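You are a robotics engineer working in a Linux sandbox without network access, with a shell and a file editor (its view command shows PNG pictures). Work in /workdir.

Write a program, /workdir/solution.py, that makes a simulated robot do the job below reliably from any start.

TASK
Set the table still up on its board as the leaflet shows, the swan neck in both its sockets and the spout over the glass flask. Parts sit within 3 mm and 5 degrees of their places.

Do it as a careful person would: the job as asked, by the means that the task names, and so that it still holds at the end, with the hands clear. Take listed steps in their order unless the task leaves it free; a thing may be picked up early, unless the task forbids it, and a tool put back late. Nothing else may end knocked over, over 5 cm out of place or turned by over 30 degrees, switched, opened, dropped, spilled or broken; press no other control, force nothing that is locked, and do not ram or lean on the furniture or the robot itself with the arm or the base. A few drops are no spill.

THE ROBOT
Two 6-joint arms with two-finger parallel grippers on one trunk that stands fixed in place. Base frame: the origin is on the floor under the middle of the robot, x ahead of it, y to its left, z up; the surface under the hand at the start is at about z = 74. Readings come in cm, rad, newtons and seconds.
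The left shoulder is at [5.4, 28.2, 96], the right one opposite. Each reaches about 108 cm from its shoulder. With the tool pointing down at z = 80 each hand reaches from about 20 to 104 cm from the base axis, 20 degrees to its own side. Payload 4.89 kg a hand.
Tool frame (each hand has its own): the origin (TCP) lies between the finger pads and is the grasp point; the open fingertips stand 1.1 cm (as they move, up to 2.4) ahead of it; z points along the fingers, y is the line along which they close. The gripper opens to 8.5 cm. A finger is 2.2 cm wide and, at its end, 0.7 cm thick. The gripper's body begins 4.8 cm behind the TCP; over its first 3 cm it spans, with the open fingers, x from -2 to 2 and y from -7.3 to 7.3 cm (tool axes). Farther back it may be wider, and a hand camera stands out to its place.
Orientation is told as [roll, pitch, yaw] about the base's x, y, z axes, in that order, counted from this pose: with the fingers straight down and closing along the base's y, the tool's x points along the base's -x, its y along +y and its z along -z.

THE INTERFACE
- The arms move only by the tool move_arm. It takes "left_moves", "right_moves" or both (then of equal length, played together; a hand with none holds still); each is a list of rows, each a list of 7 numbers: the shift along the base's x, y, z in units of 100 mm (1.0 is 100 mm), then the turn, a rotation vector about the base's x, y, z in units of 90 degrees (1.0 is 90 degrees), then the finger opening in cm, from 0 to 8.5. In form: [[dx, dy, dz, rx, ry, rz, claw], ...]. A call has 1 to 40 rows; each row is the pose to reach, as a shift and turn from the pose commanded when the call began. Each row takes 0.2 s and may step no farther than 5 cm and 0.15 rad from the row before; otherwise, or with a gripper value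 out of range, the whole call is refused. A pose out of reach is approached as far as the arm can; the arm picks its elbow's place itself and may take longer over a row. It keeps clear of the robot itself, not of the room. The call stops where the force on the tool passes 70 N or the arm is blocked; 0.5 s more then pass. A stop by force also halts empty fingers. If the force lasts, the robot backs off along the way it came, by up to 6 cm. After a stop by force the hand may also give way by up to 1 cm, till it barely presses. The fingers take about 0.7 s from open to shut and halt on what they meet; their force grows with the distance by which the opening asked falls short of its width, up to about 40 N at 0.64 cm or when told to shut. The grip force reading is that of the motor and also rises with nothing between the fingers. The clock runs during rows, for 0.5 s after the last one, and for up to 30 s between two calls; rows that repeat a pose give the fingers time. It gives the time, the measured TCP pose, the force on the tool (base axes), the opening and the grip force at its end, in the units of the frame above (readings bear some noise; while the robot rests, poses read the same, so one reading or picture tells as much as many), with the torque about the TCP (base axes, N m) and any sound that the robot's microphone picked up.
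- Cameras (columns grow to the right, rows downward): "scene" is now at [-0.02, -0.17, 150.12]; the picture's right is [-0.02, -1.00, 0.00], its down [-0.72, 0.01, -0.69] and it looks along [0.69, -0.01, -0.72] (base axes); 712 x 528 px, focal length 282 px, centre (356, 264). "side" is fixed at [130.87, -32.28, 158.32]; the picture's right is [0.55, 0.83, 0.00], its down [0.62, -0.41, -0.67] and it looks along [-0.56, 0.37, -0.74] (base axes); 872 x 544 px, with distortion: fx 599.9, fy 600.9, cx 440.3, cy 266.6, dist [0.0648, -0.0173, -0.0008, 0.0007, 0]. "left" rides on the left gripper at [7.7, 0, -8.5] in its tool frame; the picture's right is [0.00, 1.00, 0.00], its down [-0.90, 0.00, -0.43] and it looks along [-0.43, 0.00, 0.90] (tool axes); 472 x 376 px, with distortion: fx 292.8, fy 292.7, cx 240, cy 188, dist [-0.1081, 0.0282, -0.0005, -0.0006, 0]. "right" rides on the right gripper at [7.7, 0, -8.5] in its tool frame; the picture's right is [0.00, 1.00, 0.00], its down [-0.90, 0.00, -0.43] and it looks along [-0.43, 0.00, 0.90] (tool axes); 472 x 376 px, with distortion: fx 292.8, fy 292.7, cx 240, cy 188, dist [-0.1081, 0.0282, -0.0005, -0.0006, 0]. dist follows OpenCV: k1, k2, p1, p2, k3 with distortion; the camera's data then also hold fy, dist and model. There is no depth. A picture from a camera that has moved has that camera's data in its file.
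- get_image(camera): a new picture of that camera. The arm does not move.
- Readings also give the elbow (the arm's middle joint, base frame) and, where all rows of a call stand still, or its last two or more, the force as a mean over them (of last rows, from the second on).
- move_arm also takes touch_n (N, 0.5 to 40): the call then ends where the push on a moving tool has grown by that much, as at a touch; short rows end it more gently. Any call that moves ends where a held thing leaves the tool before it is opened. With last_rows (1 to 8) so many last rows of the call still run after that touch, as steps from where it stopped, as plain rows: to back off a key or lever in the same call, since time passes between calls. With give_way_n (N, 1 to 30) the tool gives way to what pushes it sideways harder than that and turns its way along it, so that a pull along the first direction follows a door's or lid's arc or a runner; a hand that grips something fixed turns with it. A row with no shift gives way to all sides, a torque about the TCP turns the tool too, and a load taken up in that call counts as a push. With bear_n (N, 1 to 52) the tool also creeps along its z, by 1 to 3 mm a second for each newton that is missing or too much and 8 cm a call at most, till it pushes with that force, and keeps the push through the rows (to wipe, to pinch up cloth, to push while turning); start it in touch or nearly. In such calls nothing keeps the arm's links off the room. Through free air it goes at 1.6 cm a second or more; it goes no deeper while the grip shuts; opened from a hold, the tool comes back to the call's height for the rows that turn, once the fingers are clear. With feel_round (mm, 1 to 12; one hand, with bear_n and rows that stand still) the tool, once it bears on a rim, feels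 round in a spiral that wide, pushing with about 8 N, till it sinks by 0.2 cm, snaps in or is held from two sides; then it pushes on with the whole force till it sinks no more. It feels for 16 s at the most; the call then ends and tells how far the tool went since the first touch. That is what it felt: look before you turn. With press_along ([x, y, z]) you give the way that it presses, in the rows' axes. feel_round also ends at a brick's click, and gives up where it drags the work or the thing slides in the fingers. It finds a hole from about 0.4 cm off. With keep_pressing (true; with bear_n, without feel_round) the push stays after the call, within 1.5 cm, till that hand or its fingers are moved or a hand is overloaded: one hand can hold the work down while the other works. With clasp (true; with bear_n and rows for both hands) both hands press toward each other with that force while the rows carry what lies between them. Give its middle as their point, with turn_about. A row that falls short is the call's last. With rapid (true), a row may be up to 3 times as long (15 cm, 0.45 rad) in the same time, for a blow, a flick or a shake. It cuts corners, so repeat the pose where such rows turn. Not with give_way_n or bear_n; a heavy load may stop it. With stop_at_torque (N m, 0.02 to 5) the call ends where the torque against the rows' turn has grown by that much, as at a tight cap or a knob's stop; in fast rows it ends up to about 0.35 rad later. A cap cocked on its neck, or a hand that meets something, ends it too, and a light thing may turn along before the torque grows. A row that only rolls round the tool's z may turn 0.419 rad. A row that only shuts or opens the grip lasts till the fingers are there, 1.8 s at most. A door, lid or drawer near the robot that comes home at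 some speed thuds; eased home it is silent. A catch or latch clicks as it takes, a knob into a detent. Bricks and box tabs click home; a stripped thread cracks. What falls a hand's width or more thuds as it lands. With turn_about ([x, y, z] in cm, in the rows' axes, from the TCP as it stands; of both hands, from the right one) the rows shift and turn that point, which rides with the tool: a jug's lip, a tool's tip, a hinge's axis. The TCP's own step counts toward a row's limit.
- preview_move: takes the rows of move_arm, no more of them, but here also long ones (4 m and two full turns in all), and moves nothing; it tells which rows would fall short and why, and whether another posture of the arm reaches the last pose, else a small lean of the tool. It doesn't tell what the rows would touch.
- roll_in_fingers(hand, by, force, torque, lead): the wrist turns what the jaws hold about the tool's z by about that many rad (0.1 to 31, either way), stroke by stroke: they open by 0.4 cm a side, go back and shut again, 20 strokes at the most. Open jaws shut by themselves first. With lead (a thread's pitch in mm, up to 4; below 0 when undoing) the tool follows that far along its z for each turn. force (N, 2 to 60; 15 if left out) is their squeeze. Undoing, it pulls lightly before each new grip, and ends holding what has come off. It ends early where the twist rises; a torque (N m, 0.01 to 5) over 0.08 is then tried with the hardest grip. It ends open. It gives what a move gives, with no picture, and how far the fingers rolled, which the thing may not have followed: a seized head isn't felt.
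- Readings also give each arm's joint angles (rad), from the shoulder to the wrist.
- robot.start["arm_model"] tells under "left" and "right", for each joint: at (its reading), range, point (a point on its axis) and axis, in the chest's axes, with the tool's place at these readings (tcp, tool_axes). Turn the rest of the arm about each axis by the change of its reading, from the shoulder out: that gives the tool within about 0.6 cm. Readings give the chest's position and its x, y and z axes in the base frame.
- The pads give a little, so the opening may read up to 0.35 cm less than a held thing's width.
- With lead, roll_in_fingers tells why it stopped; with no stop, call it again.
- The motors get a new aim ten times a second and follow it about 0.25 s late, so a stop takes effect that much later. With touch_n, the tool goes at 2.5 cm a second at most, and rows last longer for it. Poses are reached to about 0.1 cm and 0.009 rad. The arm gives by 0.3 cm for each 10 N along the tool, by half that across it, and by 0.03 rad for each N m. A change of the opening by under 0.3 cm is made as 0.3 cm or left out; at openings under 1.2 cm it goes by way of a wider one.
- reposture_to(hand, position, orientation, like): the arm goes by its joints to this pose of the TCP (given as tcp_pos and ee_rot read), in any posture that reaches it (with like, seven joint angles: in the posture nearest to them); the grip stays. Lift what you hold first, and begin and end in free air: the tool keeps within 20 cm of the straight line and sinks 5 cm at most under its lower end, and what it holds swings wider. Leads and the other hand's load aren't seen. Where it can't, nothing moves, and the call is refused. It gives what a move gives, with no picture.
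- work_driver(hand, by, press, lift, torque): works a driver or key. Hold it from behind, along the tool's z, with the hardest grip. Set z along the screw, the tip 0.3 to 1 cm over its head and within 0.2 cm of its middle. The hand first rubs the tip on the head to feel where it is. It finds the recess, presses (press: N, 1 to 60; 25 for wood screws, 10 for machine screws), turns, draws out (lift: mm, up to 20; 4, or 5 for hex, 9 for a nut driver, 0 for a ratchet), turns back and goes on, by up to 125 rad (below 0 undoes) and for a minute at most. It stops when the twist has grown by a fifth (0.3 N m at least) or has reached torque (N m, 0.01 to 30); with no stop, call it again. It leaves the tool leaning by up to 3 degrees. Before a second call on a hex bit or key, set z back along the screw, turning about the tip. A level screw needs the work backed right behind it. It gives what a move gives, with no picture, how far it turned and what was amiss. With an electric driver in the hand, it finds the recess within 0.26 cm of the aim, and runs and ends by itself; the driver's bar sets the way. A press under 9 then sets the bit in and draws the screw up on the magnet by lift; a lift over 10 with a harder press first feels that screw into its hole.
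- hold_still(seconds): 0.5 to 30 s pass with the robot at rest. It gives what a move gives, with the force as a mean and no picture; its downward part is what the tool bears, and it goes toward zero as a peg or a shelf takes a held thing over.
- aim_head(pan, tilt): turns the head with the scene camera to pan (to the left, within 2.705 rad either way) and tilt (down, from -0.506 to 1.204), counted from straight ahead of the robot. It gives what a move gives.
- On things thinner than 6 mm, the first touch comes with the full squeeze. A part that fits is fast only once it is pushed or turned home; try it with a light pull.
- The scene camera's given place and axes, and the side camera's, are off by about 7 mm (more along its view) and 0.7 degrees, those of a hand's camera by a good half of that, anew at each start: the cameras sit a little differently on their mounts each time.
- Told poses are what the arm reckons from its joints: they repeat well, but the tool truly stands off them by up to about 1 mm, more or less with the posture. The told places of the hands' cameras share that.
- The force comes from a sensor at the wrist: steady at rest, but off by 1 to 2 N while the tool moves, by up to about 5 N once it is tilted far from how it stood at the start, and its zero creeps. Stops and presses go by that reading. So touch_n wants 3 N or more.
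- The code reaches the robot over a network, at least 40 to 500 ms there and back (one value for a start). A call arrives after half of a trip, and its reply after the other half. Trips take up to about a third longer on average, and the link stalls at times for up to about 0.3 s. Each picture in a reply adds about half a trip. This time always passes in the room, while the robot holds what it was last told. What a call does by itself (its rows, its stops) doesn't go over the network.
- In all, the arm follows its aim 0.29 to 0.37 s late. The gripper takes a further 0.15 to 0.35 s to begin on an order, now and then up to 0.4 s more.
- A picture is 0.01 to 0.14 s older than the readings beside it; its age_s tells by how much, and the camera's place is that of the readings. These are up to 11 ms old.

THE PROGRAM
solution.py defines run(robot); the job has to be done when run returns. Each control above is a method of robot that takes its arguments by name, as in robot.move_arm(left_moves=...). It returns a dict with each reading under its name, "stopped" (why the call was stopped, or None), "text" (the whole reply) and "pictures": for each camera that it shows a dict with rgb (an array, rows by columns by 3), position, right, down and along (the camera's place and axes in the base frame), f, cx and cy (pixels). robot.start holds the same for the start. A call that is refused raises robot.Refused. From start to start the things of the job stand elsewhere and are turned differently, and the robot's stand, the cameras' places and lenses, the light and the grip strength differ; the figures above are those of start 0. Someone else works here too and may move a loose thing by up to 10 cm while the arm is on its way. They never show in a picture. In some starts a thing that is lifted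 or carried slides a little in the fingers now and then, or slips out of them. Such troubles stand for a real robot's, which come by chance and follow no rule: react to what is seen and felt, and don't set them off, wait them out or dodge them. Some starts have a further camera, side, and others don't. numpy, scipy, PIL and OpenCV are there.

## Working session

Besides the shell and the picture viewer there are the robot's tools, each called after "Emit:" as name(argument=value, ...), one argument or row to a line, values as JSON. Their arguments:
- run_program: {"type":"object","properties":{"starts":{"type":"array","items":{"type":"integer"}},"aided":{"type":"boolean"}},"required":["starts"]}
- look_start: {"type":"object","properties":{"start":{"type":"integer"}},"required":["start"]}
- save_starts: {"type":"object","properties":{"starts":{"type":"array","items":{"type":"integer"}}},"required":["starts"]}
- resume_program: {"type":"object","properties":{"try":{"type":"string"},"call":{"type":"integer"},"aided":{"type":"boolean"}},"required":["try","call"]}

Start 0 reads:
time: 0.0
left_tcp_pos: [68.69, 25.86, 98.72]
left_ee_rot: [0.0, 0.0, 0.0]
left_wrist_force: [0.0, 0.0, 0.0]
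left_torque: [0.0, 0.0, 0.0]
left_grip_width: 8.52
left_grip_force: 0.0
left_joint angles: [0.042, 0.389, 0.0, 1.503, 1.892, 1.571, 0.044]
left_elbow: [22.1, 40.62, 135.31]
right_tcp_pos: [65.49, -31.64, 107.09]
right_ee_rot: [0.0, 0.0, -0.002]
right_wrist_force: [0.0, 0.0, 0.0]
right_torque: [0.0, 0.0, 0.0]
right_grip_width: 8.52
right_grip_force: 0.1
right_joint angles: [-0.051, 0.241, 0.0, 1.482, 1.724, 1.571, -0.051]
right_elbow: [16.19, -41.79, 137.29]
chest position: [-0.01, -0.0, 96.0]
chest axes: [[1.0, -0.0004, 0.0], [0.0004, 1.0, 0.0], [0.0, 0.0, 1.0]]
head pan, tilt: [-0.019, 0.808]
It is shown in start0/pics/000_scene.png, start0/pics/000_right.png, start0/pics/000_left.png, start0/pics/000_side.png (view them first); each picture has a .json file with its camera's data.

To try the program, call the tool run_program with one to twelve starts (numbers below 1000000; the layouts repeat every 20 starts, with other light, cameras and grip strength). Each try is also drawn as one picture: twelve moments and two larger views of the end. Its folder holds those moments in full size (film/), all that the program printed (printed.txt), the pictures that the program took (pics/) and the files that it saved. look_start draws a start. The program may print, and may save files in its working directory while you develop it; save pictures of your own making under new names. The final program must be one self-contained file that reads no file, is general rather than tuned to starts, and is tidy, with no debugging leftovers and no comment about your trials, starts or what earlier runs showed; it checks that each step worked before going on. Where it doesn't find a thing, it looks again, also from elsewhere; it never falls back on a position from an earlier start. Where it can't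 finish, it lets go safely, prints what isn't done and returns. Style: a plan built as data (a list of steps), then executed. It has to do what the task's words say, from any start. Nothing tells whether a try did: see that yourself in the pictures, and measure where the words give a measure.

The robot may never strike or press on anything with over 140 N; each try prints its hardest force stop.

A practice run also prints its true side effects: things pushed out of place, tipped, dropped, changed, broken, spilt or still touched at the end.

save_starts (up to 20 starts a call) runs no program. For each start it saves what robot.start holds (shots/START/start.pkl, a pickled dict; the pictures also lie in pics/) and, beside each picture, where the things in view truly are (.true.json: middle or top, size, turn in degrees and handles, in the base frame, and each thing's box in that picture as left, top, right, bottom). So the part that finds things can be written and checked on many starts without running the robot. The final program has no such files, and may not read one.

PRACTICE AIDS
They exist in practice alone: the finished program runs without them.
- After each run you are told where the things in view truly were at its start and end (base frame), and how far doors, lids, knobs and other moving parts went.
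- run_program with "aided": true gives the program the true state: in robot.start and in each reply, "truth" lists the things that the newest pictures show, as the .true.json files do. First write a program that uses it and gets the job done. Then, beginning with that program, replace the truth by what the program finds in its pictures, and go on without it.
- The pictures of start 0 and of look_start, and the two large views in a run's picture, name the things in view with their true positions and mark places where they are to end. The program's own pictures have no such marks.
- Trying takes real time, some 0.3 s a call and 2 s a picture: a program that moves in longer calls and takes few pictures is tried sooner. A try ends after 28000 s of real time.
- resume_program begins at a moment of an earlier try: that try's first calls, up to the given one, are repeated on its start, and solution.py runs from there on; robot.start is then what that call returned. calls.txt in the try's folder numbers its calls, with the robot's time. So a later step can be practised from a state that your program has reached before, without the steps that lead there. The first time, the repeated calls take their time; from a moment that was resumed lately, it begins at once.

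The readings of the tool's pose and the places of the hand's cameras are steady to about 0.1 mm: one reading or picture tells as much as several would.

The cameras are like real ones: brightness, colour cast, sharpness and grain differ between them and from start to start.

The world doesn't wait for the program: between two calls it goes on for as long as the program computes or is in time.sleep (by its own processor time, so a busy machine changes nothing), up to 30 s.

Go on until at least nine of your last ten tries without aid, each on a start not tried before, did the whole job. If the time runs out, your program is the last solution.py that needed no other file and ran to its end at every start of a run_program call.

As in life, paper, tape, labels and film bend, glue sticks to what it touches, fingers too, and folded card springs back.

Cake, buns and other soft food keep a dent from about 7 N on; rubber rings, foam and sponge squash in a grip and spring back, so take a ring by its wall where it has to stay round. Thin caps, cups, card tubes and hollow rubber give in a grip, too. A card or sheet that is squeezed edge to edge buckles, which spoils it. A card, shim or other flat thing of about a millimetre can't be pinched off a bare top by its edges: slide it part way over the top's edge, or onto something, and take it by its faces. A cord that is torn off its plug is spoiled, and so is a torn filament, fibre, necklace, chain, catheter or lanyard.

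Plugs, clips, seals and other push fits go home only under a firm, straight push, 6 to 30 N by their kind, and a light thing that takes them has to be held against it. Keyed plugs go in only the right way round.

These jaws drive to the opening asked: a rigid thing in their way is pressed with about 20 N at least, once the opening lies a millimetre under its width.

```bash
cd /workdir; ls -laR . | head -100; for f in start0/pics/*.json; do echo $f; cat $f; echo; done; nproc; free -g; python3 -V
```

```text
.:
total 16
drwxr-xr-x  4 agent agent 4096 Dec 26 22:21 .
drwxr-xr-x 22 root  root  4096 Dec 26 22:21 ..
drwxr-xr-x  2 agent agent 4096 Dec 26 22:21 pics
drwxr-xr-x  3 agent agent 4096 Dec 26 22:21 start0

./pics:
total 8
drwxr-xr-x 2 agent agent 4096 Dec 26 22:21 .
drwxr-xr-x 4 agent agent 4096 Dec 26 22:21 ..

./start0:
total 12
drwxr-xr-x 3 agent agent 4096 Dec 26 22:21 .
drwxr-xr-x 4 agent agent 4096 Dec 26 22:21 ..
drwxr-xr-x 2 agent agent 4096 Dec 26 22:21 pics

./start0/pics:
total 1800
drwxr-xr-x 2 agent agent   4096 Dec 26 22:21 .
drwxr-xr-x 3 agent agent   4096 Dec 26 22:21 ..
-rw-r--r-- 1 agent agent    273 Jan  1  1970 000_left.json
-rw-r--r-- 1 agent agent 242380 Jan  1  1970 000_left.png
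-rw-r--r-- 1 agent agent    274 Jan  1  1970 000_right.json
-rw-r--r-- 1 agent agent 256922 Jan  1  1970 000_right.png
-rw-r--r-- 1 agent agent    197 Jan  1  1970 000_scene.json
-rw-r--r-- 1 agent agent 560258 Jan  1  1970 000_scene.png
-rw-r--r-- 1 agent agent    276 Jan  1  1970 000_side.json
-rw-r--r-- 1 agent agent 753251 Jan  1  1970 000_side.png
start0/pics/000_left.json
{"position": [61.1, 25.93, 107.33], "right": [-0.0003, 1.0, -0.0016], "down": [0.9021, 0.001, 0.4315], "along": [0.4315, -0.0013, -0.9021], "f": 292.8, "cx": 240.0, "cy": 188.0, "fy": 292.7, "dist": [-0.1081, 0.0282, -0.0005, -0.0006, 0], "model": "radial", "age_s": 0.026}
start0/pics/000_right.json
{"position": [57.84, -31.65, 115.57], "right": [0.0008, 1.0, -0.0011], "down": [0.902, -0.0002, 0.4316], "along": [0.4316, -0.0013, -0.902], "f": 292.8, "cx": 240.0, "cy": 188.0, "fy": 292.7, "dist": [-0.1081, 0.0282, -0.0005, -0.0006, 0], "model": "radial", "age_s": 0.037}
start0/pics/000_scene.json
{"position": [-0.02, -0.17, 150.12], "right": [-0.0204, -0.9998, 0.0], "down": [-0.7233, 0.0147, -0.6904], "along": [0.6902, -0.0141, -0.7234], "f": 282.2, "cx": 356.0, "cy": 264.0, "age_s": 0.046}
start0/pics/000_side.json
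{"position": [130.87, -32.28, 158.32], "right": [0.5546, 0.8321, 0.0], "down": [0.6159, -0.4105, -0.6724], "along": [-0.5595, 0.3729, -0.7402], "f": 599.9, "cx": 440.3, "cy": 266.6, "fy": 600.9, "dist": [0.0648, -0.0173, -0.0008, 0.0007, 0], "model": "radial", "age_s": 0.042}
2
               total        used        free      shared  buff/cache   available
Mem:               3           0           3           0           0           3
Swap:              0           0           0
Python 3.13.15
```

View /workdir/start0/pics/000_scene.png

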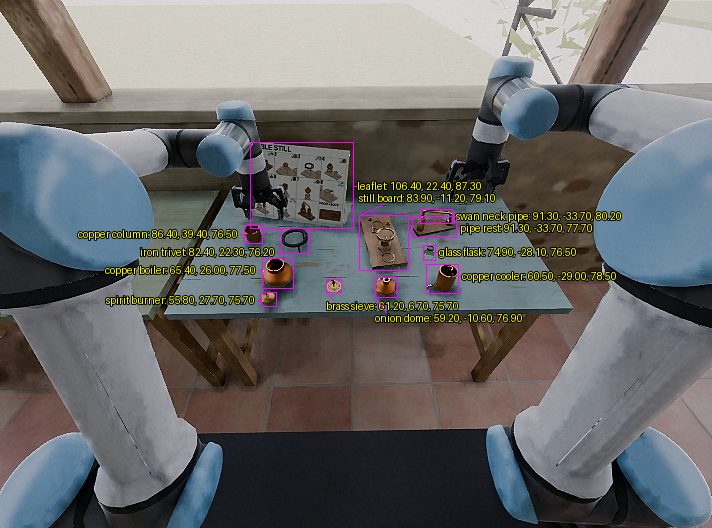

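View /workdir/start0/pics/000_right.png

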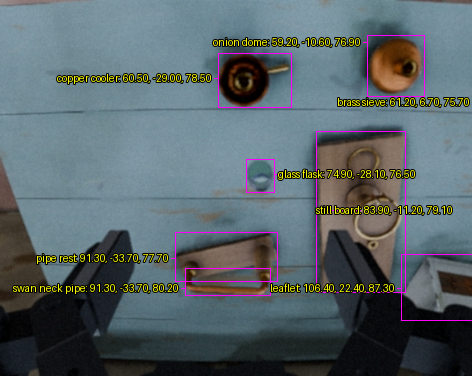

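View /workdir/start0/pics/000_left.png

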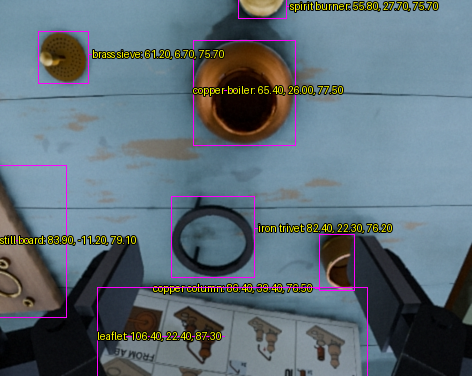

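View /workdir/start0/pics/000_side.png

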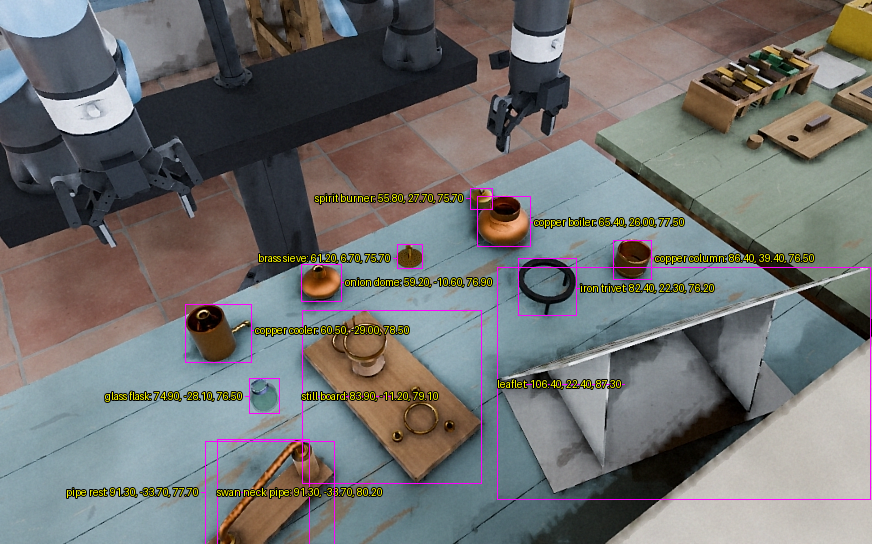

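Emit:
save_starts(
  starts=[0,1,2,3,4,5,6,7,8,9,10,11,12,13,14,15,16,17,18,19],
)

```text
shots/0: start.pkl, pics/000_scene.true.json, pics/000_right.true.json, pics/000_left.true.json, pics/000_side.true.json
shots/1: start.pkl, pics/000_scene.true.json, pics/000_right.true.json, pics/000_left.true.json, pics/000_side.true.json
shots/2: start.pkl, pics/000_scene.true.json, pics/000_right.true.json, pics/000_left.true.json, pics/000_side.true.json
shots/3: start.pkl, pics/000_scene.true.json, pics/000_right.true.json, pics/000_left.true.json, pics/000_side.true.json
shots/4: start.pkl, pics/000_scene.true.json, pics/000_right.true.json, pics/000_left.true.json, pics/000_side.true.json
shots/5: start.pkl, pics/000_scene.true.json, pics/000_right.true.json, pics/000_left.true.json, pics/000_side.true.json
shots/6: start.pkl, pics/000_scene.true.json, pics/000_right.true.json, pics/000_left.true.json, pics/000_side.true.json
shots/7: start.pkl, pics/000_scene.true.json, pics/000_right.true.json, pics/000_left.true.json, pics/000_side.true.json
shots/8: start.pkl, pics/000_scene.true.json, pics/000_right.true.json, pics/000_left.true.json, pics/000_side.true.json
shots/9: start.pkl, pics/000_scene.true.json, pics/000_right.true.json, pics/000_left.true.json, pics/000_side.true.json
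shots/10: start.pkl, pics/000_scene.true.json, pics/000_right.true.json, pics/000_left.true.json, pics/000_side.true.json
shots/11: start.pkl, pics/000_scene.true.json, pics/000_right.true.json, pics/000_left.true.json, pics/000_side.true.json
shots/12: start.pkl, pics/000_scene.true.json, pics/000_right.true.json, pics/000_left.true.json, pics/000_side.true.json
shots/13: start.pkl, pics/000_scene.true.json, pics/000_right.true.json, pics/000_left.true.json, pics/000_side.true.json
shots/14: start.pkl, pics/000_scene.true.json, pics/000_right.true.json, pics/000_left.true.json, pics/000_side.true.json
shots/15: start.pkl, pics/000_scene.true.json, pics/000_right.true.json, pics/000_left.true.json, pics/000_side.true.json
shots/16: start.pkl, pics/000_scene.true.json, pics/000_right.true.json, pics/000_left.true.json, pics/000_side.true.json
shots/17: start.pkl, pics/000_scene.true.json, pics/000_right.true.json, pics/000_left.true.json, pics/000_side.true.json
shots/18: start.pkl, pics/000_scene.true.json, pics/000_right.true.json, pics/000_left.true.json, pics/000_side.true.json
shots/19: start.pkl, pics/000_scene.true.json, pics/000_right.true.json, pics/000_left.true.json, pics/000_side.true.json
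```

Emit:
look_start(
  start=1,
)

```text
time: 0.0
left_tcp_pos: [53.35, 39.14, 109.08]
left_ee_rot: [0.0, 0.0, 0.0]
left_wrist_force: [0.0, 0.0, 0.0]
left_torque: [0.0, 0.0, 0.0]
left_grip_width: 8.52
left_grip_force: 0.0
left_joint angles: [-0.227, -0.08, 0.0, 1.78, 1.702, 1.571, -0.225]
left_elbow: [2.9, 40.59, 138.4]
right_tcp_pos: [54.71, -12.17, 105.98]
right_ee_rot: [0.002, -0.002, 0.0]
right_wrist_force: [0.0, 0.0, 0.0]
right_torque: [0.0, 0.0, 0.0]
right_grip_width: 8.52
right_grip_force: 0.1
right_joint angles: [0.312, 0.168, 0.0, 1.604, 1.772, 1.569, 0.312]
right_elbow: [12.5, -39.2, 137.88]
chest position: [0.01, -0.02, 96.0]
chest axes: [[1.0, -0.0004, 0.0], [0.0004, 1.0, 0.0], [0.0, 0.0, 1.0]]
head pan, tilt: [0.168, 0.866]
pictures: runs/002_start1/pics/000_scene.png, runs/002_start1/pics/000_right.png, runs/002_start1/pics/000_left.png, runs/002_start1/pics/000_side.png
```

```bash
cd /workdir; ls shots/0 shots/0/pics; cat shots/0/pics/000_scene.true.json; python3 -c "
import pickle
s=pickle.load(open('shots/0/start.pkl','rb'))
for k,v in s.items():
    if k=='pictures':
        for c,p in v.items(): print(c,{a:(b.shape if hasattr(b,'shape') and a=='rgb' else b) for a,b in p.items()})
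    else: print(k,repr(v))
"; pip list 2>/dev/null
```

```text
shots/0:
pics
start.pkl

shots/0/pics:
000_left.json
000_left.png
000_left.true.json
000_right.json
000_right.png
000_right.true.json
000_scene.json
000_scene.png
000_scene.true.json
000_side.json
000_side.png
000_side.true.json
{"time_s": 0.0, "things": [{"name": "still board", "centre": [83.9, -11.2, 79.1], "size": [29.0, 13.0, 10.2], "yaw": -172.0, "tilt": 0, "foot_top_z": [74.0, 84.2], "box": [359, 215, 408, 270]}, {"name": "spirit burner", "centre": [55.8, 27.7, 75.7], "size": [4.4, 4.4, 3.4], "yaw": 12.0, "tilt": 0, "foot_top_z": [74.0, 77.4], "box": [261, 292, 276, 306]}, {"name": "iron trivet", "centre": [82.4, 22.3, 76.2], "size": [10.0, 10.0, 4.4], "yaw": 114.0, "tilt": 0, "foot_top_z": [74.0, 78.4], "box": [281, 228, 308, 253]}, {"name": "copper boiler", "centre": [65.4, 26.0, 77.5], "size": [10.4, 10.4, 7.0], "yaw": -87.0, "tilt": 0, "foot_top_z": [74.0, 81.0], "box": [262, 258, 293, 288]}, {"name": "brass sieve", "centre": [61.2, 6.7, 75.7], "size": [5.1, 5.1, 3.5], "yaw": 71.0, "tilt": 0, "foot_top_z": [74.0, 77.5], "box": [326, 279, 341, 292]}, {"name": "copper column", "centre": [86.4, 39.4, 76.5], "size": [5.8, 5.8, 5.0], "yaw": -179.0, "tilt": 0, "foot_top_z": [74.0, 79.0], "box": [244, 225, 262, 243]}, {"name": "onion dome", "centre": [59.2, -10.6, 76.9], "size": [7.2, 7.2, 5.8], "yaw": -7.0, "tilt": 0, "foot_top_z": [74.0, 79.8], "box": [375, 277, 397, 297]}, {"name": "copper cooler", "centre": [60.5, -29.0, 78.5], "size": [9.3, 5.8, 9.0], "yaw": 102.0, "tilt": 0, "foot_top_z": [74.0, 83.0], "box": [426, 264, 458, 293]}, {"name": "swan neck pipe", "centre": [91.3, -33.7, 80.2], "size": [14.8, 1.8, 9.7], "yaw": -75.0, "tilt": 0, "foot_top_z": [75.4, 85.1], "box": [420, 209, 452, 223]}, {"name":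 "glass flask", "centre": [74.9, -28.1, 76.5], "size": [4.0, 4.0, 5.0], "yaw": -103.0, "tilt": 0, "foot_top_z": [74.0, 79.0], "box": [423, 245, 435, 260]}, {"name": "leaflet", "centre": [106.4, 22.4, 87.3], "size": [42.0, 19.3, 26.5], "yaw": -103.0, "tilt": 0, "foot_top_z": [74.0, 100.5], "box": [250, 142, 353, 228]}, {"name": "pipe rest", "centre": [91.3, -33.7, 77.7], "size": [17.4, 5.6, 7.3], "yaw": -75.0, "tilt": 0, "foot_top_z": [74.0, 81.3], "box": [412, 216, 456, 237]}]}stopped None
text 'time: 0.0\nleft_tcp_pos: [68.69, 25.86, 98.72]\nleft_ee_rot: [0.0, 0.0, 0.0]\nleft_wrist_force: [0.0, 0.0, 0.0]\nleft_torque: [0.0, 0.0, 0.0]\nleft_grip_width: 8.52\nleft_grip_force: 0.0\nleft_joint angles: [0.042, 0.389, 0.0, 1.503, 1.892, 1.571, 0.044]\nleft_elbow: [22.1, 40.62, 135.31]\nright_tcp_pos: [65.49, -31.64, 107.09]\nright_ee_rot: [0.0, 0.0, -0.002]\nright_wrist_force: [0.0, 0.0, 0.0]\nright_torque: [0.0, 0.0, 0.0]\nright_grip_width: 8.52\nright_grip_force: 0.1\nright_joint angles: [-0.051, 0.241, 0.0, 1.482, 1.724, 1.571, -0.051]\nright_elbow: [16.19, -41.79, 137.29]\nchest position: [-0.01, -0.0, 96.0]\nchest axes: [[1.0, -0.0004, 0.0], [0.0004, 1.0, 0.0], [0.0, 0.0, 1.0]]\nhead pan, tilt: [-0.019, 0.808]'
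time 0.0
left_tcp_pos [68.69, 25.86, 98.72]
left_ee_rot [0.0, 0.0, 0.0]
left_wrist_force [0.0, 0.0, 0.0]
left_torque [0.0, 0.0, 0.0]
left_grip_width 8.52
left_grip_force 0.0
left_joint angles [0.042, 0.389, 0.0, 1.503, 1.892, 1.571, 0.044]
left_elbow [22.1, 40.62, 135.31]
right_tcp_pos [65.49, -31.64, 107.09]
right_ee_rot [0.0, 0.0, -0.002]
right_wrist_force [0.0, 0.0, 0.0]
right_torque [0.0, 0.0, 0.0]
right_grip_width 8.52
right_grip_force 0.1
right_joint angles [-0.051, 0.241, 0.0, 1.482, 1.724, 1.571, -0.051]
right_elbow [16.19, -41.79, 137.29]
chest position [-0.01, -0.0, 96.0]
chest axes [[1.0, -0.0004, 0.0], [0.0004, 1.0, 0.0], [0.0, 0.0, 1.0]]
head pan, tilt [-0.019, 0.808]
scene {'position': array([-2.0000e-02, -1.7000e-01,  1.5012e+02]), 'right': array([-0.0204, -0.9998,  0.    ]), 'down': array([-0.7233,  0.0147, -0.6904]), 'along': array([ 0.6902, -0.0141, -0.7234]), 'f': 282.2, 'cx': 356.0, 'cy': 264.0, 'age_s': 0.046, 'rgb': (528, 712, 3)}
right {'position': array([ 57.84, -31.65, 115.57]), 'right': array([ 8.0e-04,  1.0e+00, -1.1e-03]), 'down': array([ 9.020e-01, -2.000e-04,  4.316e-01]), 'along': array([ 0.4316, -0.0013, -0.902 ]), 'f': 292.8, 'cx': 240.0, 'cy': 188.0, 'fy': 292.7, 'dist': array([-0.1081,  0.0282, -0.0005, -0.0006,  0.    ]), 'model': 'radial', 'age_s': 0.037, 'rgb': (376, 472, 3)}
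left {'position': array([ 61.1 ,  25.93, 107.33]), 'right': array([-3.0e-04,  1.0e+00, -1.6e-03]), 'down': array([0.9021, 0.001 , 0.4315]), 'along': array([ 0.4315, -0.0013, -0.9021]), 'f': 292.8, 'cx': 240.0, 'cy': 188.0, 'fy': 292.7, 'dist': array([-0.1081,  0.0282, -0.0005, -0.0006,  0.    ]), 'model': 'radial', 'age_s': 0.026, 'rgb': (376, 472, 3)}
side {'position': array([130.87, -32.28, 158.32]), 'right': array([0.5546, 0.8321, 0.    ]), 'down': array([ 0.6159, -0.4105, -0.6724]), 'along': array([-0.5595,  0.3729, -0.7402]), 'f': 599.9, 'cx': 440.3, 'cy': 266.6, 'fy': 600.9, 'dist': array([ 0.0648, -0.0173, -0.0008,  0.0007,  0.    ]), 'model': 'radial', 'age_s': 0.042, 'rgb': (544, 872, 3)}
arm_model {'left': {'at': [0.04259, 0.38956, 0.0, 1.50273, 1.89194, 1.57027, 0.04294], 'range': [[-2.96706, 2.96706], [-1.65806, 1.95477], [0.0, 0.0], [0.03491, 2.86234], [-1.15192, 4.76475], [-2.96706, 2.96706], [-3.05433, 3.05433]], 'point': [[6.0, 42.0, 0.0], [5.41, 28.21, 0.0], [5.41, 28.21, 0.0], [22.1, 40.61, 39.32], [59.26, 39.03, 26.93], [58.72, 26.34, 26.93], [68.7, 25.91, 16.92]], 'axis': [[0.0, 0.0, -1.0], [0.0425, 0.9991, 0.0], [0.0, 0.0, 0.0], [0.0425, 0.9991, 0.0], [-0.0425, -0.9991, 0.0], [0.9991, -0.0425, -0.0004], [0.0004, 0.0005, 1.0]], 'slides': [False, False, False, False, False, False, False], 'tcp': [68.7, 25.9, 2.72], 'tool_axes': [[-1.0, -0.0003, 0.0004], [-0.0003, 1.0, -0.0005], [-0.0004, -0.0005, -1.0]]}, 'right': {'at': [-0.05096, 0.24155, 0.0, 1.48213, 1.72369, 1.57097, -0.05061], 'range': [[-2.96706, 2.96706], [-1.65806, 1.95477], [0.0, 0.0], [0.03491, 2.86234], [-1.15192, 4.76475], [-2.96706, 2.96706], [-3.05433, 3.05433]], 'point': [[6.0, -42.0, 0.0], [6.7, -28.22, 0.0], [6.7, -28.22, 0.0], [16.19, -41.82, 41.27], [54.88, -43.8, 35.29], [55.53, -31.11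, 35.29], [65.52, -31.62, 25.29]], 'axis': [[0.0, 0.0, 1.0], [0.051, 0.9987, 0.0], [0.0, 0.0, 0.0], [0.051, 0.9987, 0.0], [-0.051, -0.9987, 0.0], [-0.9987, 0.051, 0.0001], [-0.0001, -0.0001, -1.0]], 'slides': [False, False, False, False, False, False, False], 'tcp': [65.52, -31.63, 11.08], 'tool_axes': [[-1.0, 0.0005, 0.0001], [0.0005, 1.0, -0.0001], [-0.0001, -0.0001, -1.0]]}}
```

View /workdir/runs/002_start1/pics/000_scene.png

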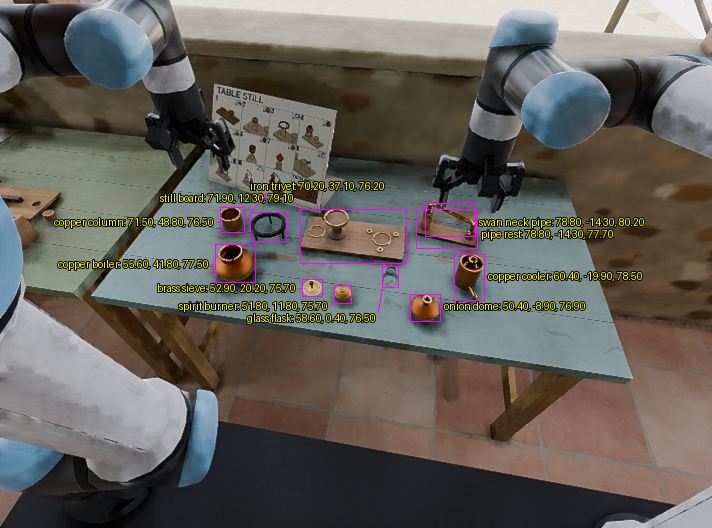

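View /workdir/runs/002_start1/pics/000_side.png

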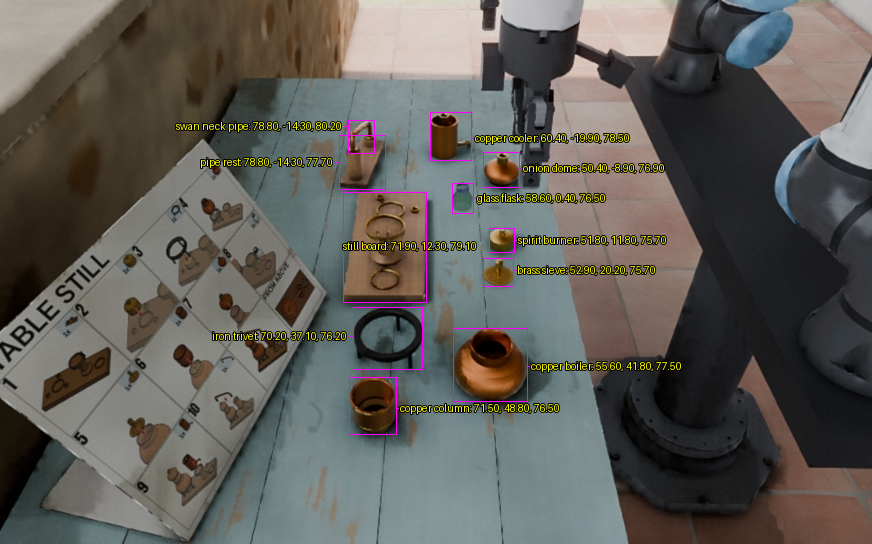

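```bash
cd /workdir; cat > dev/mont.py <<'E'
import pickle,cv2,numpy as np
for g in range(5):
    ims=[]
    for s in range(g*4,g*4+4):
        st=pickle.load(open(f'shots/{s}/start.pkl','rb'))
        im=st['pictures']['scene']['rgb'][...,::-1].copy()
        cv2.putText(im,str(s),(10,30),0,1,(0,0,255),2)
        ims.append(cv2.resize(im,(712,528)))
    cv2.imwrite(f'dev/m{g}.png',np.vstack([np.hstack(ims[:2]),np.hstack(ims[2:])]))
E
python3 dev/mont.py
```

```text
(no output)
```

View /workdir/dev/m1.png

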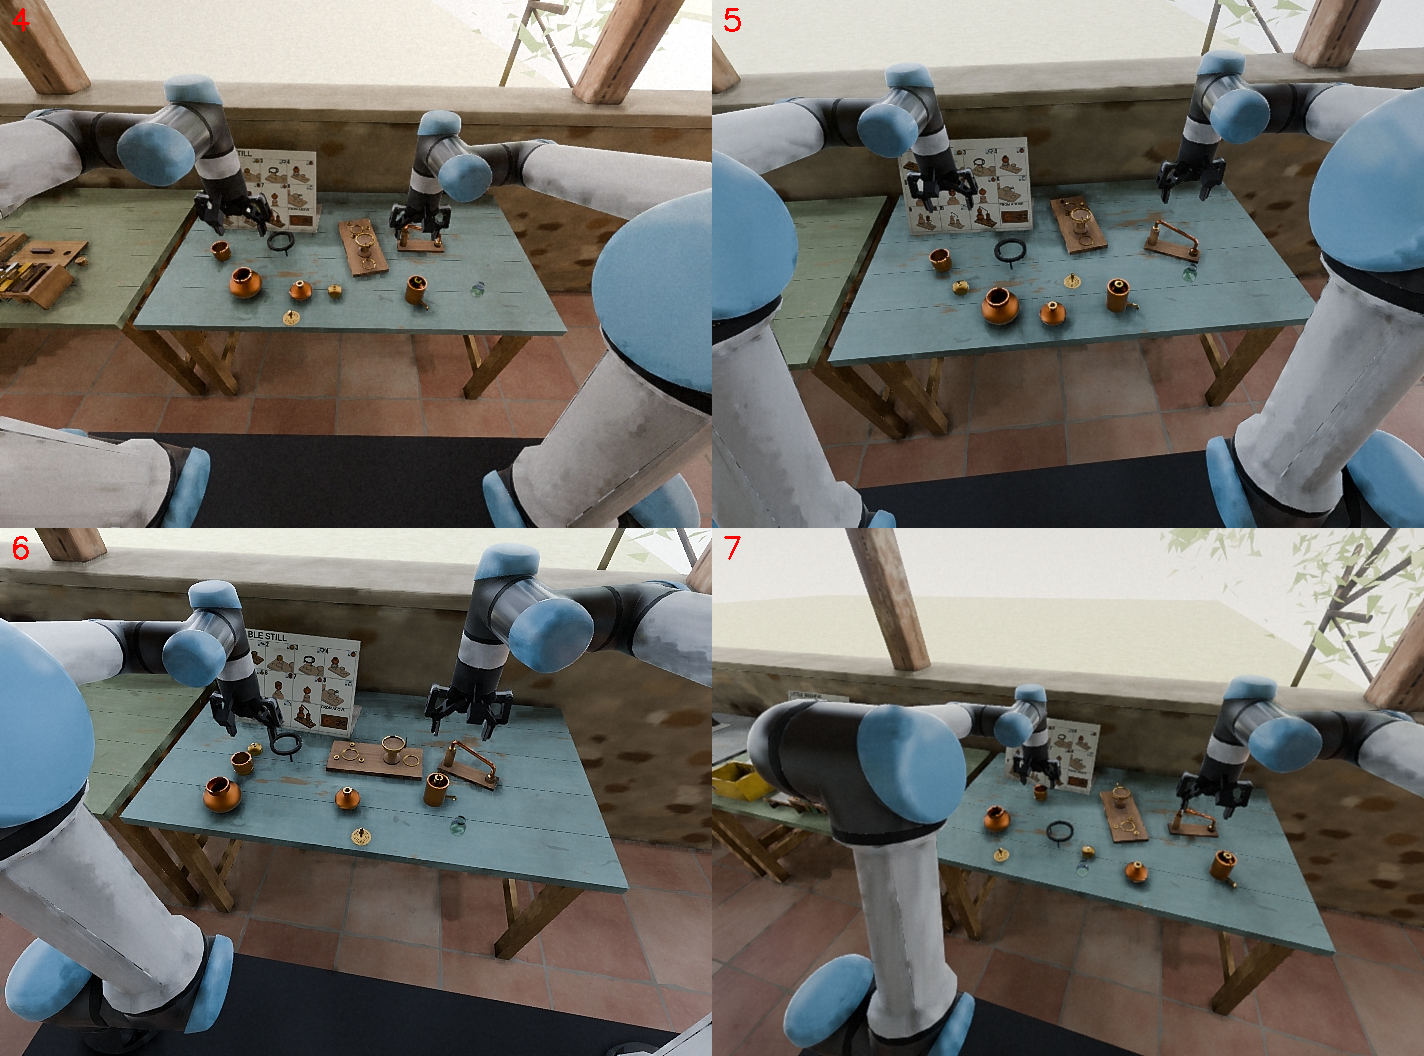

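View /workdir/dev/m3.png

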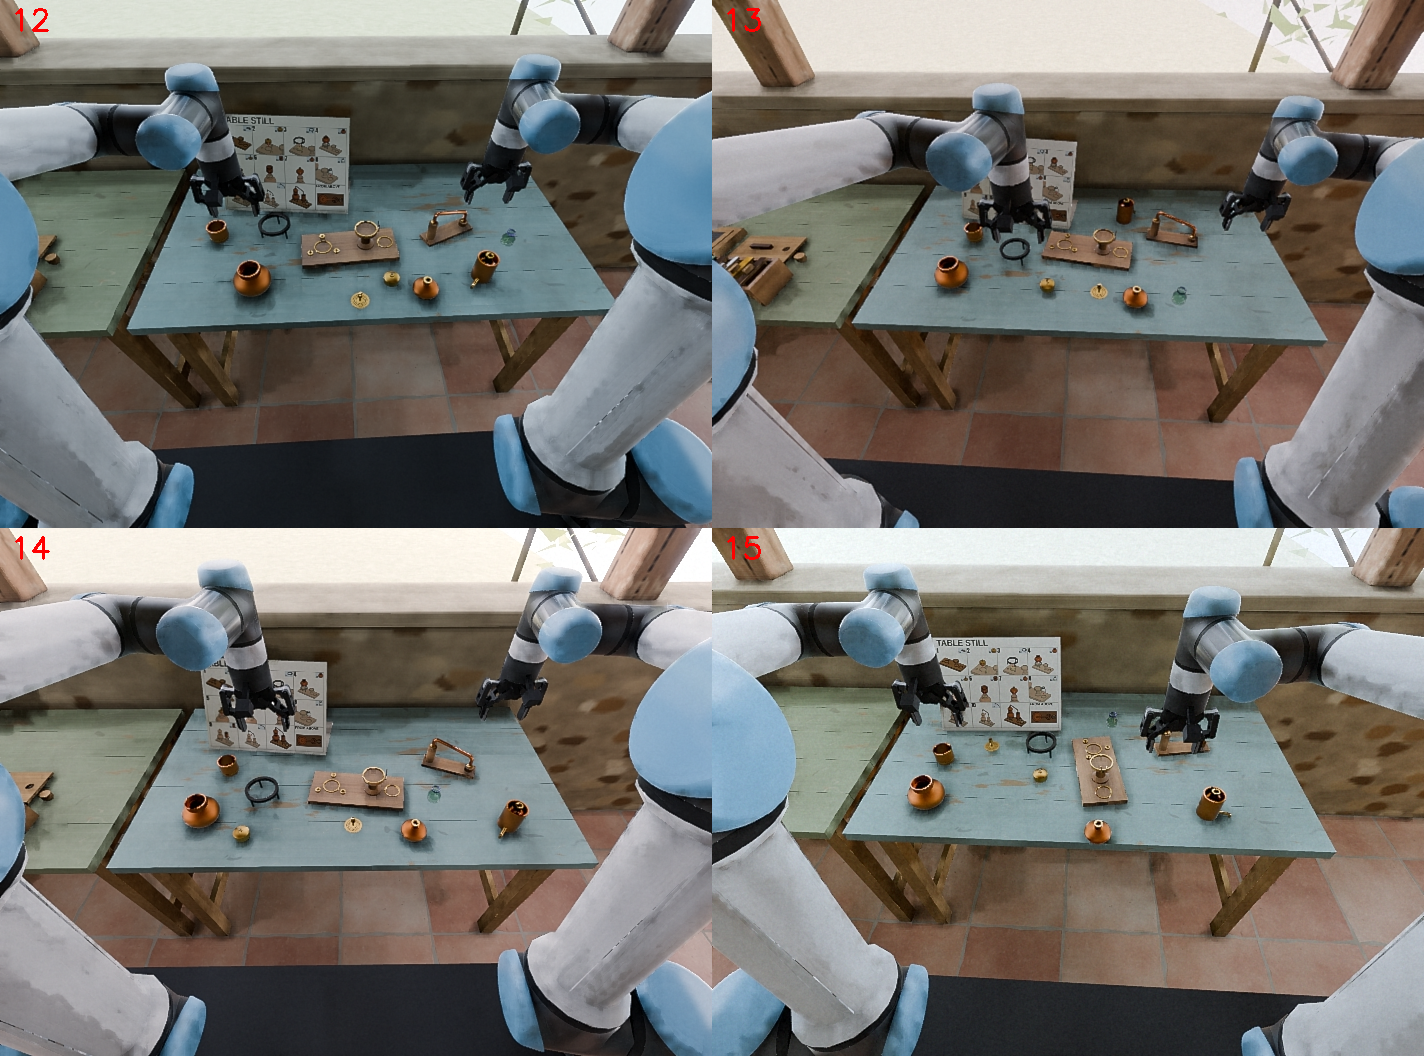

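```bash
cd /workdir; cat > dev/base.py <<'E'
import numpy as np, pickle, time
from scipy.spatial.transform import Rotation as Rot
R0=np.diag([-1.,1,-1])
def rz(a): return Rot.from_euler('z',a).as_matrix()
def ry(a): return Rot.from_euler('y',a).as_matrix()
def rx(a): return Rot.from_euler('x',a).as_matrix()
CAM=np.array([7.7,0,-8.5])
class Bot:
    def __init__(s,robot):
        s.r=robot; s.last=robot.start; s.grip={'left':8.5,'right':8.5}; s.shots=[]
    def pose(s,h):
        return np.array(s.last[h+'_tcp_pos']),Rot.from_euler('xyz',s.last[h+'_ee_rot']).as_matrix()@R0
    def go(s,h,p=None,R=None,g=None,step=4.,turn=.13,**kw):
        p0,Ra=s.pose(h)
        p=p0 if p is None else np.array(p,float); R=Ra if R is None else R
        if g is not None: s.grip[h]=g
        d=p-p0; w=Rot.from_matrix(R@Ra.T).as_rotvec()
        n=int(max(1,np.ceil(np.linalg.norm(d)/step),np.ceil(np.linalg.norm(w)/turn)))
        rows=[[*(d*k/n/10),*(w*k/n/(np.pi/2)),s.grip[h]] for k in range(1,n+1)]
        rows=[[float(v) for v in r] for r in rows]
        t=time.time()
        s.last=s.r.move_arm(**{h+'_moves':rows},**kw)
        p1,R1=s.pose(h)
        print('go',h,np.round(p,2),'err',np.round(p1-p,2),round(np.linalg.norm(Rot.from_matrix(R@R1.T).as_rotvec()),3),s.last['stopped'],list(s.last.get('pictures',{})),'F',s.last[h+'_wrist_force'],'w',s.last[h+'_grip_width'],s.last[h+'_grip_force'],'t',s.last['time'],round(time.time()-t,1))
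        return s.last
    def shot(s,h,tag):
        r=s.r.get_image(camera=h)
        p=dict(r['pictures'][h]); p['tag']=tag; p['cam']=h; p['truth']=r.get('truth'); p['tcp']=s.pose(h) if h in s.grip else None
        s.shots.append(p); s.lastimg=r
        return p
    def save(s): pickle.dump(s.shots,open('shots.pkl','wb'))
    def view(s,h,target,az,el,dist,tag):
        # camera looks along azimuth az, el below the horizon
        R=rz(np.radians(az))@ry(-np.radians(64.43-el))@R0
        along=R@np.array([-.4316,0,.902])
        s.go(h,np.array(target)-along*dist-R@CAM,R)
        return s.shot(h,tag)
E
cat dev/base.py > solution.py; cat >> solution.py <<'E'
def run(robot):
    b=Bot(robot)
    T={t['name']:t for t in robot.start['truth']}
    L=T['leaflet']; c=np.array(L['centre']); a=L['yaw']+90
    f=np.array([np.cos(np.radians(a)),np.sin(np.radians(a)),0]); l=np.array([-f[1],f[0],0])
    c=c-2*f
    b.go('right',[55,-45,105])
    b.go('left',[62,26,108])
    b.view('left',c,a,35,36,'leaf')
    print(b.last['text']); print(b.lastimg['text']); print(b.lastimg.keys())
    for dz in (7,0,-6):
        for dy in (14,4.5,-4.5,-14):
            b.view('left',c+dy*l+[0,0,dz]+f*dz*.5,a,28,19,'leaf')
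    b.save()
E
```

```text
(no output)
```

Emit:
run_program(
  starts=[0],
  aided=true,
)

```text
start 0: the program ran to its end; ended at 29 s after 28 calls; force stops 0; side effects: none; picture: runs/003_start0/film.png
truly, at the start (base frame, cm): still board middle [83.9, -11.2, 79.1], turned -172.0 degrees; spirit burner middle [55.8, 27.7, 75.7], turned 12.0 degrees; iron trivet middle [82.4, 22.3, 76.2], turned 114.0 degrees; copper boiler middle [65.4, 26.0, 77.5], turned -87.0 degrees; brass sieve middle [61.2, 6.7, 75.7], turned 71.0 degrees; copper column middle [86.4, 39.4, 76.5], turned -179.0 degrees; onion dome middle [59.2, -10.6, 76.9], turned -7.0 degrees; copper cooler middle [60.5, -29.0, 78.5], turned 102.0 degrees; swan neck pipe middle [91.3, -33.7, 80.2], turned -75.0 degrees; glass flask middle [74.9, -28.1, 76.5], turned -103.0 degrees; leaflet middle [106.4, 22.4, 87.3], turned -103.0 degrees; pipe rest middle [91.3, -33.7, 77.7], turned -75.0 degrees
truly, at the end (base frame, cm): still board middle [83.9, -11.2, 79.1], turned -172.0 degrees; spirit burner middle [55.8, 27.7, 75.7], turned 12.0 degrees; iron trivet middle [82.4, 22.3, 76.2], turned 114.0 degrees; copper boiler middle [65.4, 26.0, 77.5], turned -87.0 degrees; brass sieve middle [61.2, 6.7, 75.7], turned 71.0 degrees; copper column middle [86.4, 39.4, 76.5], turned -179.0 degrees; onion dome middle [59.2, -10.6, 76.9], turned -7.0 degrees; copper cooler middle [60.5, -29.0, 78.5], turned 102.0 degrees; swan neck pipe middle [91.3, -33.7, 80.2], turned -75.0 degrees; glass flask middle [74.9, -28.1, 76.5], turned -103.0 degrees; leaflet middle [106.4, 22.4, 87.3], turned -103.0 degrees
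go right [ 55. -45. 105.] err [0.   0.   0.01] 0.003 None [] F [0.1, 0.1, -0.1] w 8.52 0.1 t 1.8 0.5
go left [ 62.  26. 108.] err [0.07 0.04 0.01] 0.003 None [] F [0.1, -0.1, 0.0] w 8.52 0.0 t 3.3 0.3
go left [ 86.32  27.04 104.33] err [-0.08  0.01  0.03] 0.011 None [] F [0.7, 0.3, -0.3] w 8.52 0.1 t 5.5 0.5
time: 5.5
left_tcp_pos: [86.24, 27.05, 104.36]
left_ee_rot: [0.0, -0.503, -0.228]
left_wrist_force: [0.7, 0.3, -0.3]
left_torque: [-0.07, 0.01, -0.02]
left_grip_width: 8.52
left_grip_force: 0.1
left_joint angles: [-0.016, 0.553, 0.0, 1.311, 2.354, 1.456, -0.215]
left_elbow: [28.32, 41.59, 132.2]
right_tcp_pos: [55.03, -44.98, 105.0]
right_ee_rot: [0.0, 0.0, 0.0]
right_wrist_force: [-0.1, -0.1, 0.0]
right_torque: [0.04, 0.0, 0.0]
right_grip_width: 8.52
right_grip_force: 0.1
right_joint angles: [-0.337, -0.019, 0.0, 1.829, 1.81, 1.571, -0.335]
right_elbow: [5.5, -41.1, 138.5]
left joints allow a turn about the tool's z of: [2.793, -3.142]
chest position: [-0.01, -0.0, 96.0]
chest axes: [[1.0, 0.0, 0.0], [0.0, 1.0, 0.0], [0.0, 0.0, 1.0]]
head pan, tilt: [-0.019, 0.808]
taken
dict_keys(['stopped', 'text', 'taken', 'truth', 'pictures'])
go left [105.62  36.95 100.95] err [ 0.01 -0.04 -0.01] 0.004 None [] F [0.3, 0.8, 0.3] w 8.52 0.0 t 7.8 0.5
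go left [103.48  27.69 100.95] err [ 0.05 -0.03 -0.01] 0.009 None [] F [0.6, 0.9, -0.7] w 8.52 0.2 t 9.6 0.3
go left [101.46  18.92 100.95] err [-0.04  0.08 -0.03] 0.006 None [] F [0.8, 1.1, -0.5] w 8.52 0.0 t 11.3 0.3
go left [ 99.32   9.67 100.95] err [-0.   -0.07  0.03] 0.006 None [] F [1.2, 0.7, -0.9] w 8.52 0.0 t 13.0 0.4
go left [102.21  37.74  93.95] err [-0.02  0.03 -0.01] 0.008 None [] F [0.7, 1.1, -0.2] w 8.52 0.0 t 15.7 0.6
go left [100.07  28.48  93.95] err [ 0.01  0.05 -0.01] 0.007 None [] F [1.3, 1.0, -0.1] w 8.52 0.1 t 17.4 0.4
go left [98.05 19.71 93.95] err [ 0.04 -0.04 -0.01] 0.005 None [] F [0.7, 1.1, -0.8] w 8.52 0.2 t 19.1 0.4
go left [95.91 10.45 93.95] err [-0.05 -0.01  0.02] 0.004 None [] F [1.2, 1.3, -0.4] w 8.52 0.1 t 20.9 0.4
go left [99.29 38.41 87.95] err [0.   0.05 0.01] 0.006 None [] F [0.8, 0.3, -0.6] w 8.52 0.0 t 23.6 0.6
go left [97.15 29.15 87.95] err [ 0.01 -0.04 -0.02] 0.006 None [] F [0.9, 1.0, -0.5] w 8.52 0.0 t 25.2 0.4
go left [95.13 20.38 87.95] err [0.03 0.01 0.03] 0.008 None [] F [0.4, 0.7, -0.6] w 8.52 0.0 t 26.9 0.4
go left [92.99 11.13 87.95] err [ 0.   -0.03 -0.01] 0.002 None [] F [0.7, 0.7, -0.4] w 8.52 0.1 t 28.6 0.4
```

```bash
cd /workdir; ls -R runs/003_start0 | head -80; cat runs/003_start0/calls.txt | head; python3 - <<'E'
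import pickle,cv2,numpy as np
S=pickle.load(open('runs/003_start0/shots.pkl','rb'))
im=S[0]['rgb'][::-1,::-1,::-1]
cv2.imwrite('dev/a.png',cv2.resize(im,None,fx=3,fy=3,interpolation=cv2.INTER_CUBIC))
for r in range(3):
    ims=[cv2.resize(s['rgb'][::-1,::-1,::-1],None,fx=1.7,fy=1.7,interpolation=cv2.INTER_CUBIC) for s in S[1+4*r:5+4*r]]
    cv2.imwrite(f'dev/b{r}.png',np.vstack([np.hstack(ims[:2]),np.hstack(ims[2:])]))
E
```

```text
runs/003_start0:
calls.txt
film
film.png
pics
printed.txt
shots.pkl
solution.py

runs/003_start0/film:
00_0s.png
01_6s.png
02_6s.png
03_11s.png
04_11s.png
05_17s.png
06_17s.png
07_24s.png
08_24s.png
09_29s.png
10_29s.png
11_29s.png

runs/003_start0/pics:
000_left.json
000_left.png
000_right.json
000_right.png
000_scene.json
000_scene.png
000_side.json
000_side.png
005_left.json
005_left.png
007_left.json
007_left.png
009_left.json
009_left.png
012_left.json
012_left.png
014_left.json
014_left.png
016_left.json
016_left.png
019_left.json
019_left.png
021_left.json
021_left.png
023_left.json
023_left.png
026_left.json
026_left.png
028_left.json
028_left.png
030_left.json
030_left.png
033_left.json
033_left.png
1 1.8 s move_arm
2 3.3 s move_arm
3 5.5 s move_arm
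4 5.7 s get_image
5 7.8 s move_arm
6 8.0 s get_image
7 9.6 s move_arm
8 9.8 s get_image
9 11.3 s move_arm
10 11.5 s get_image
```

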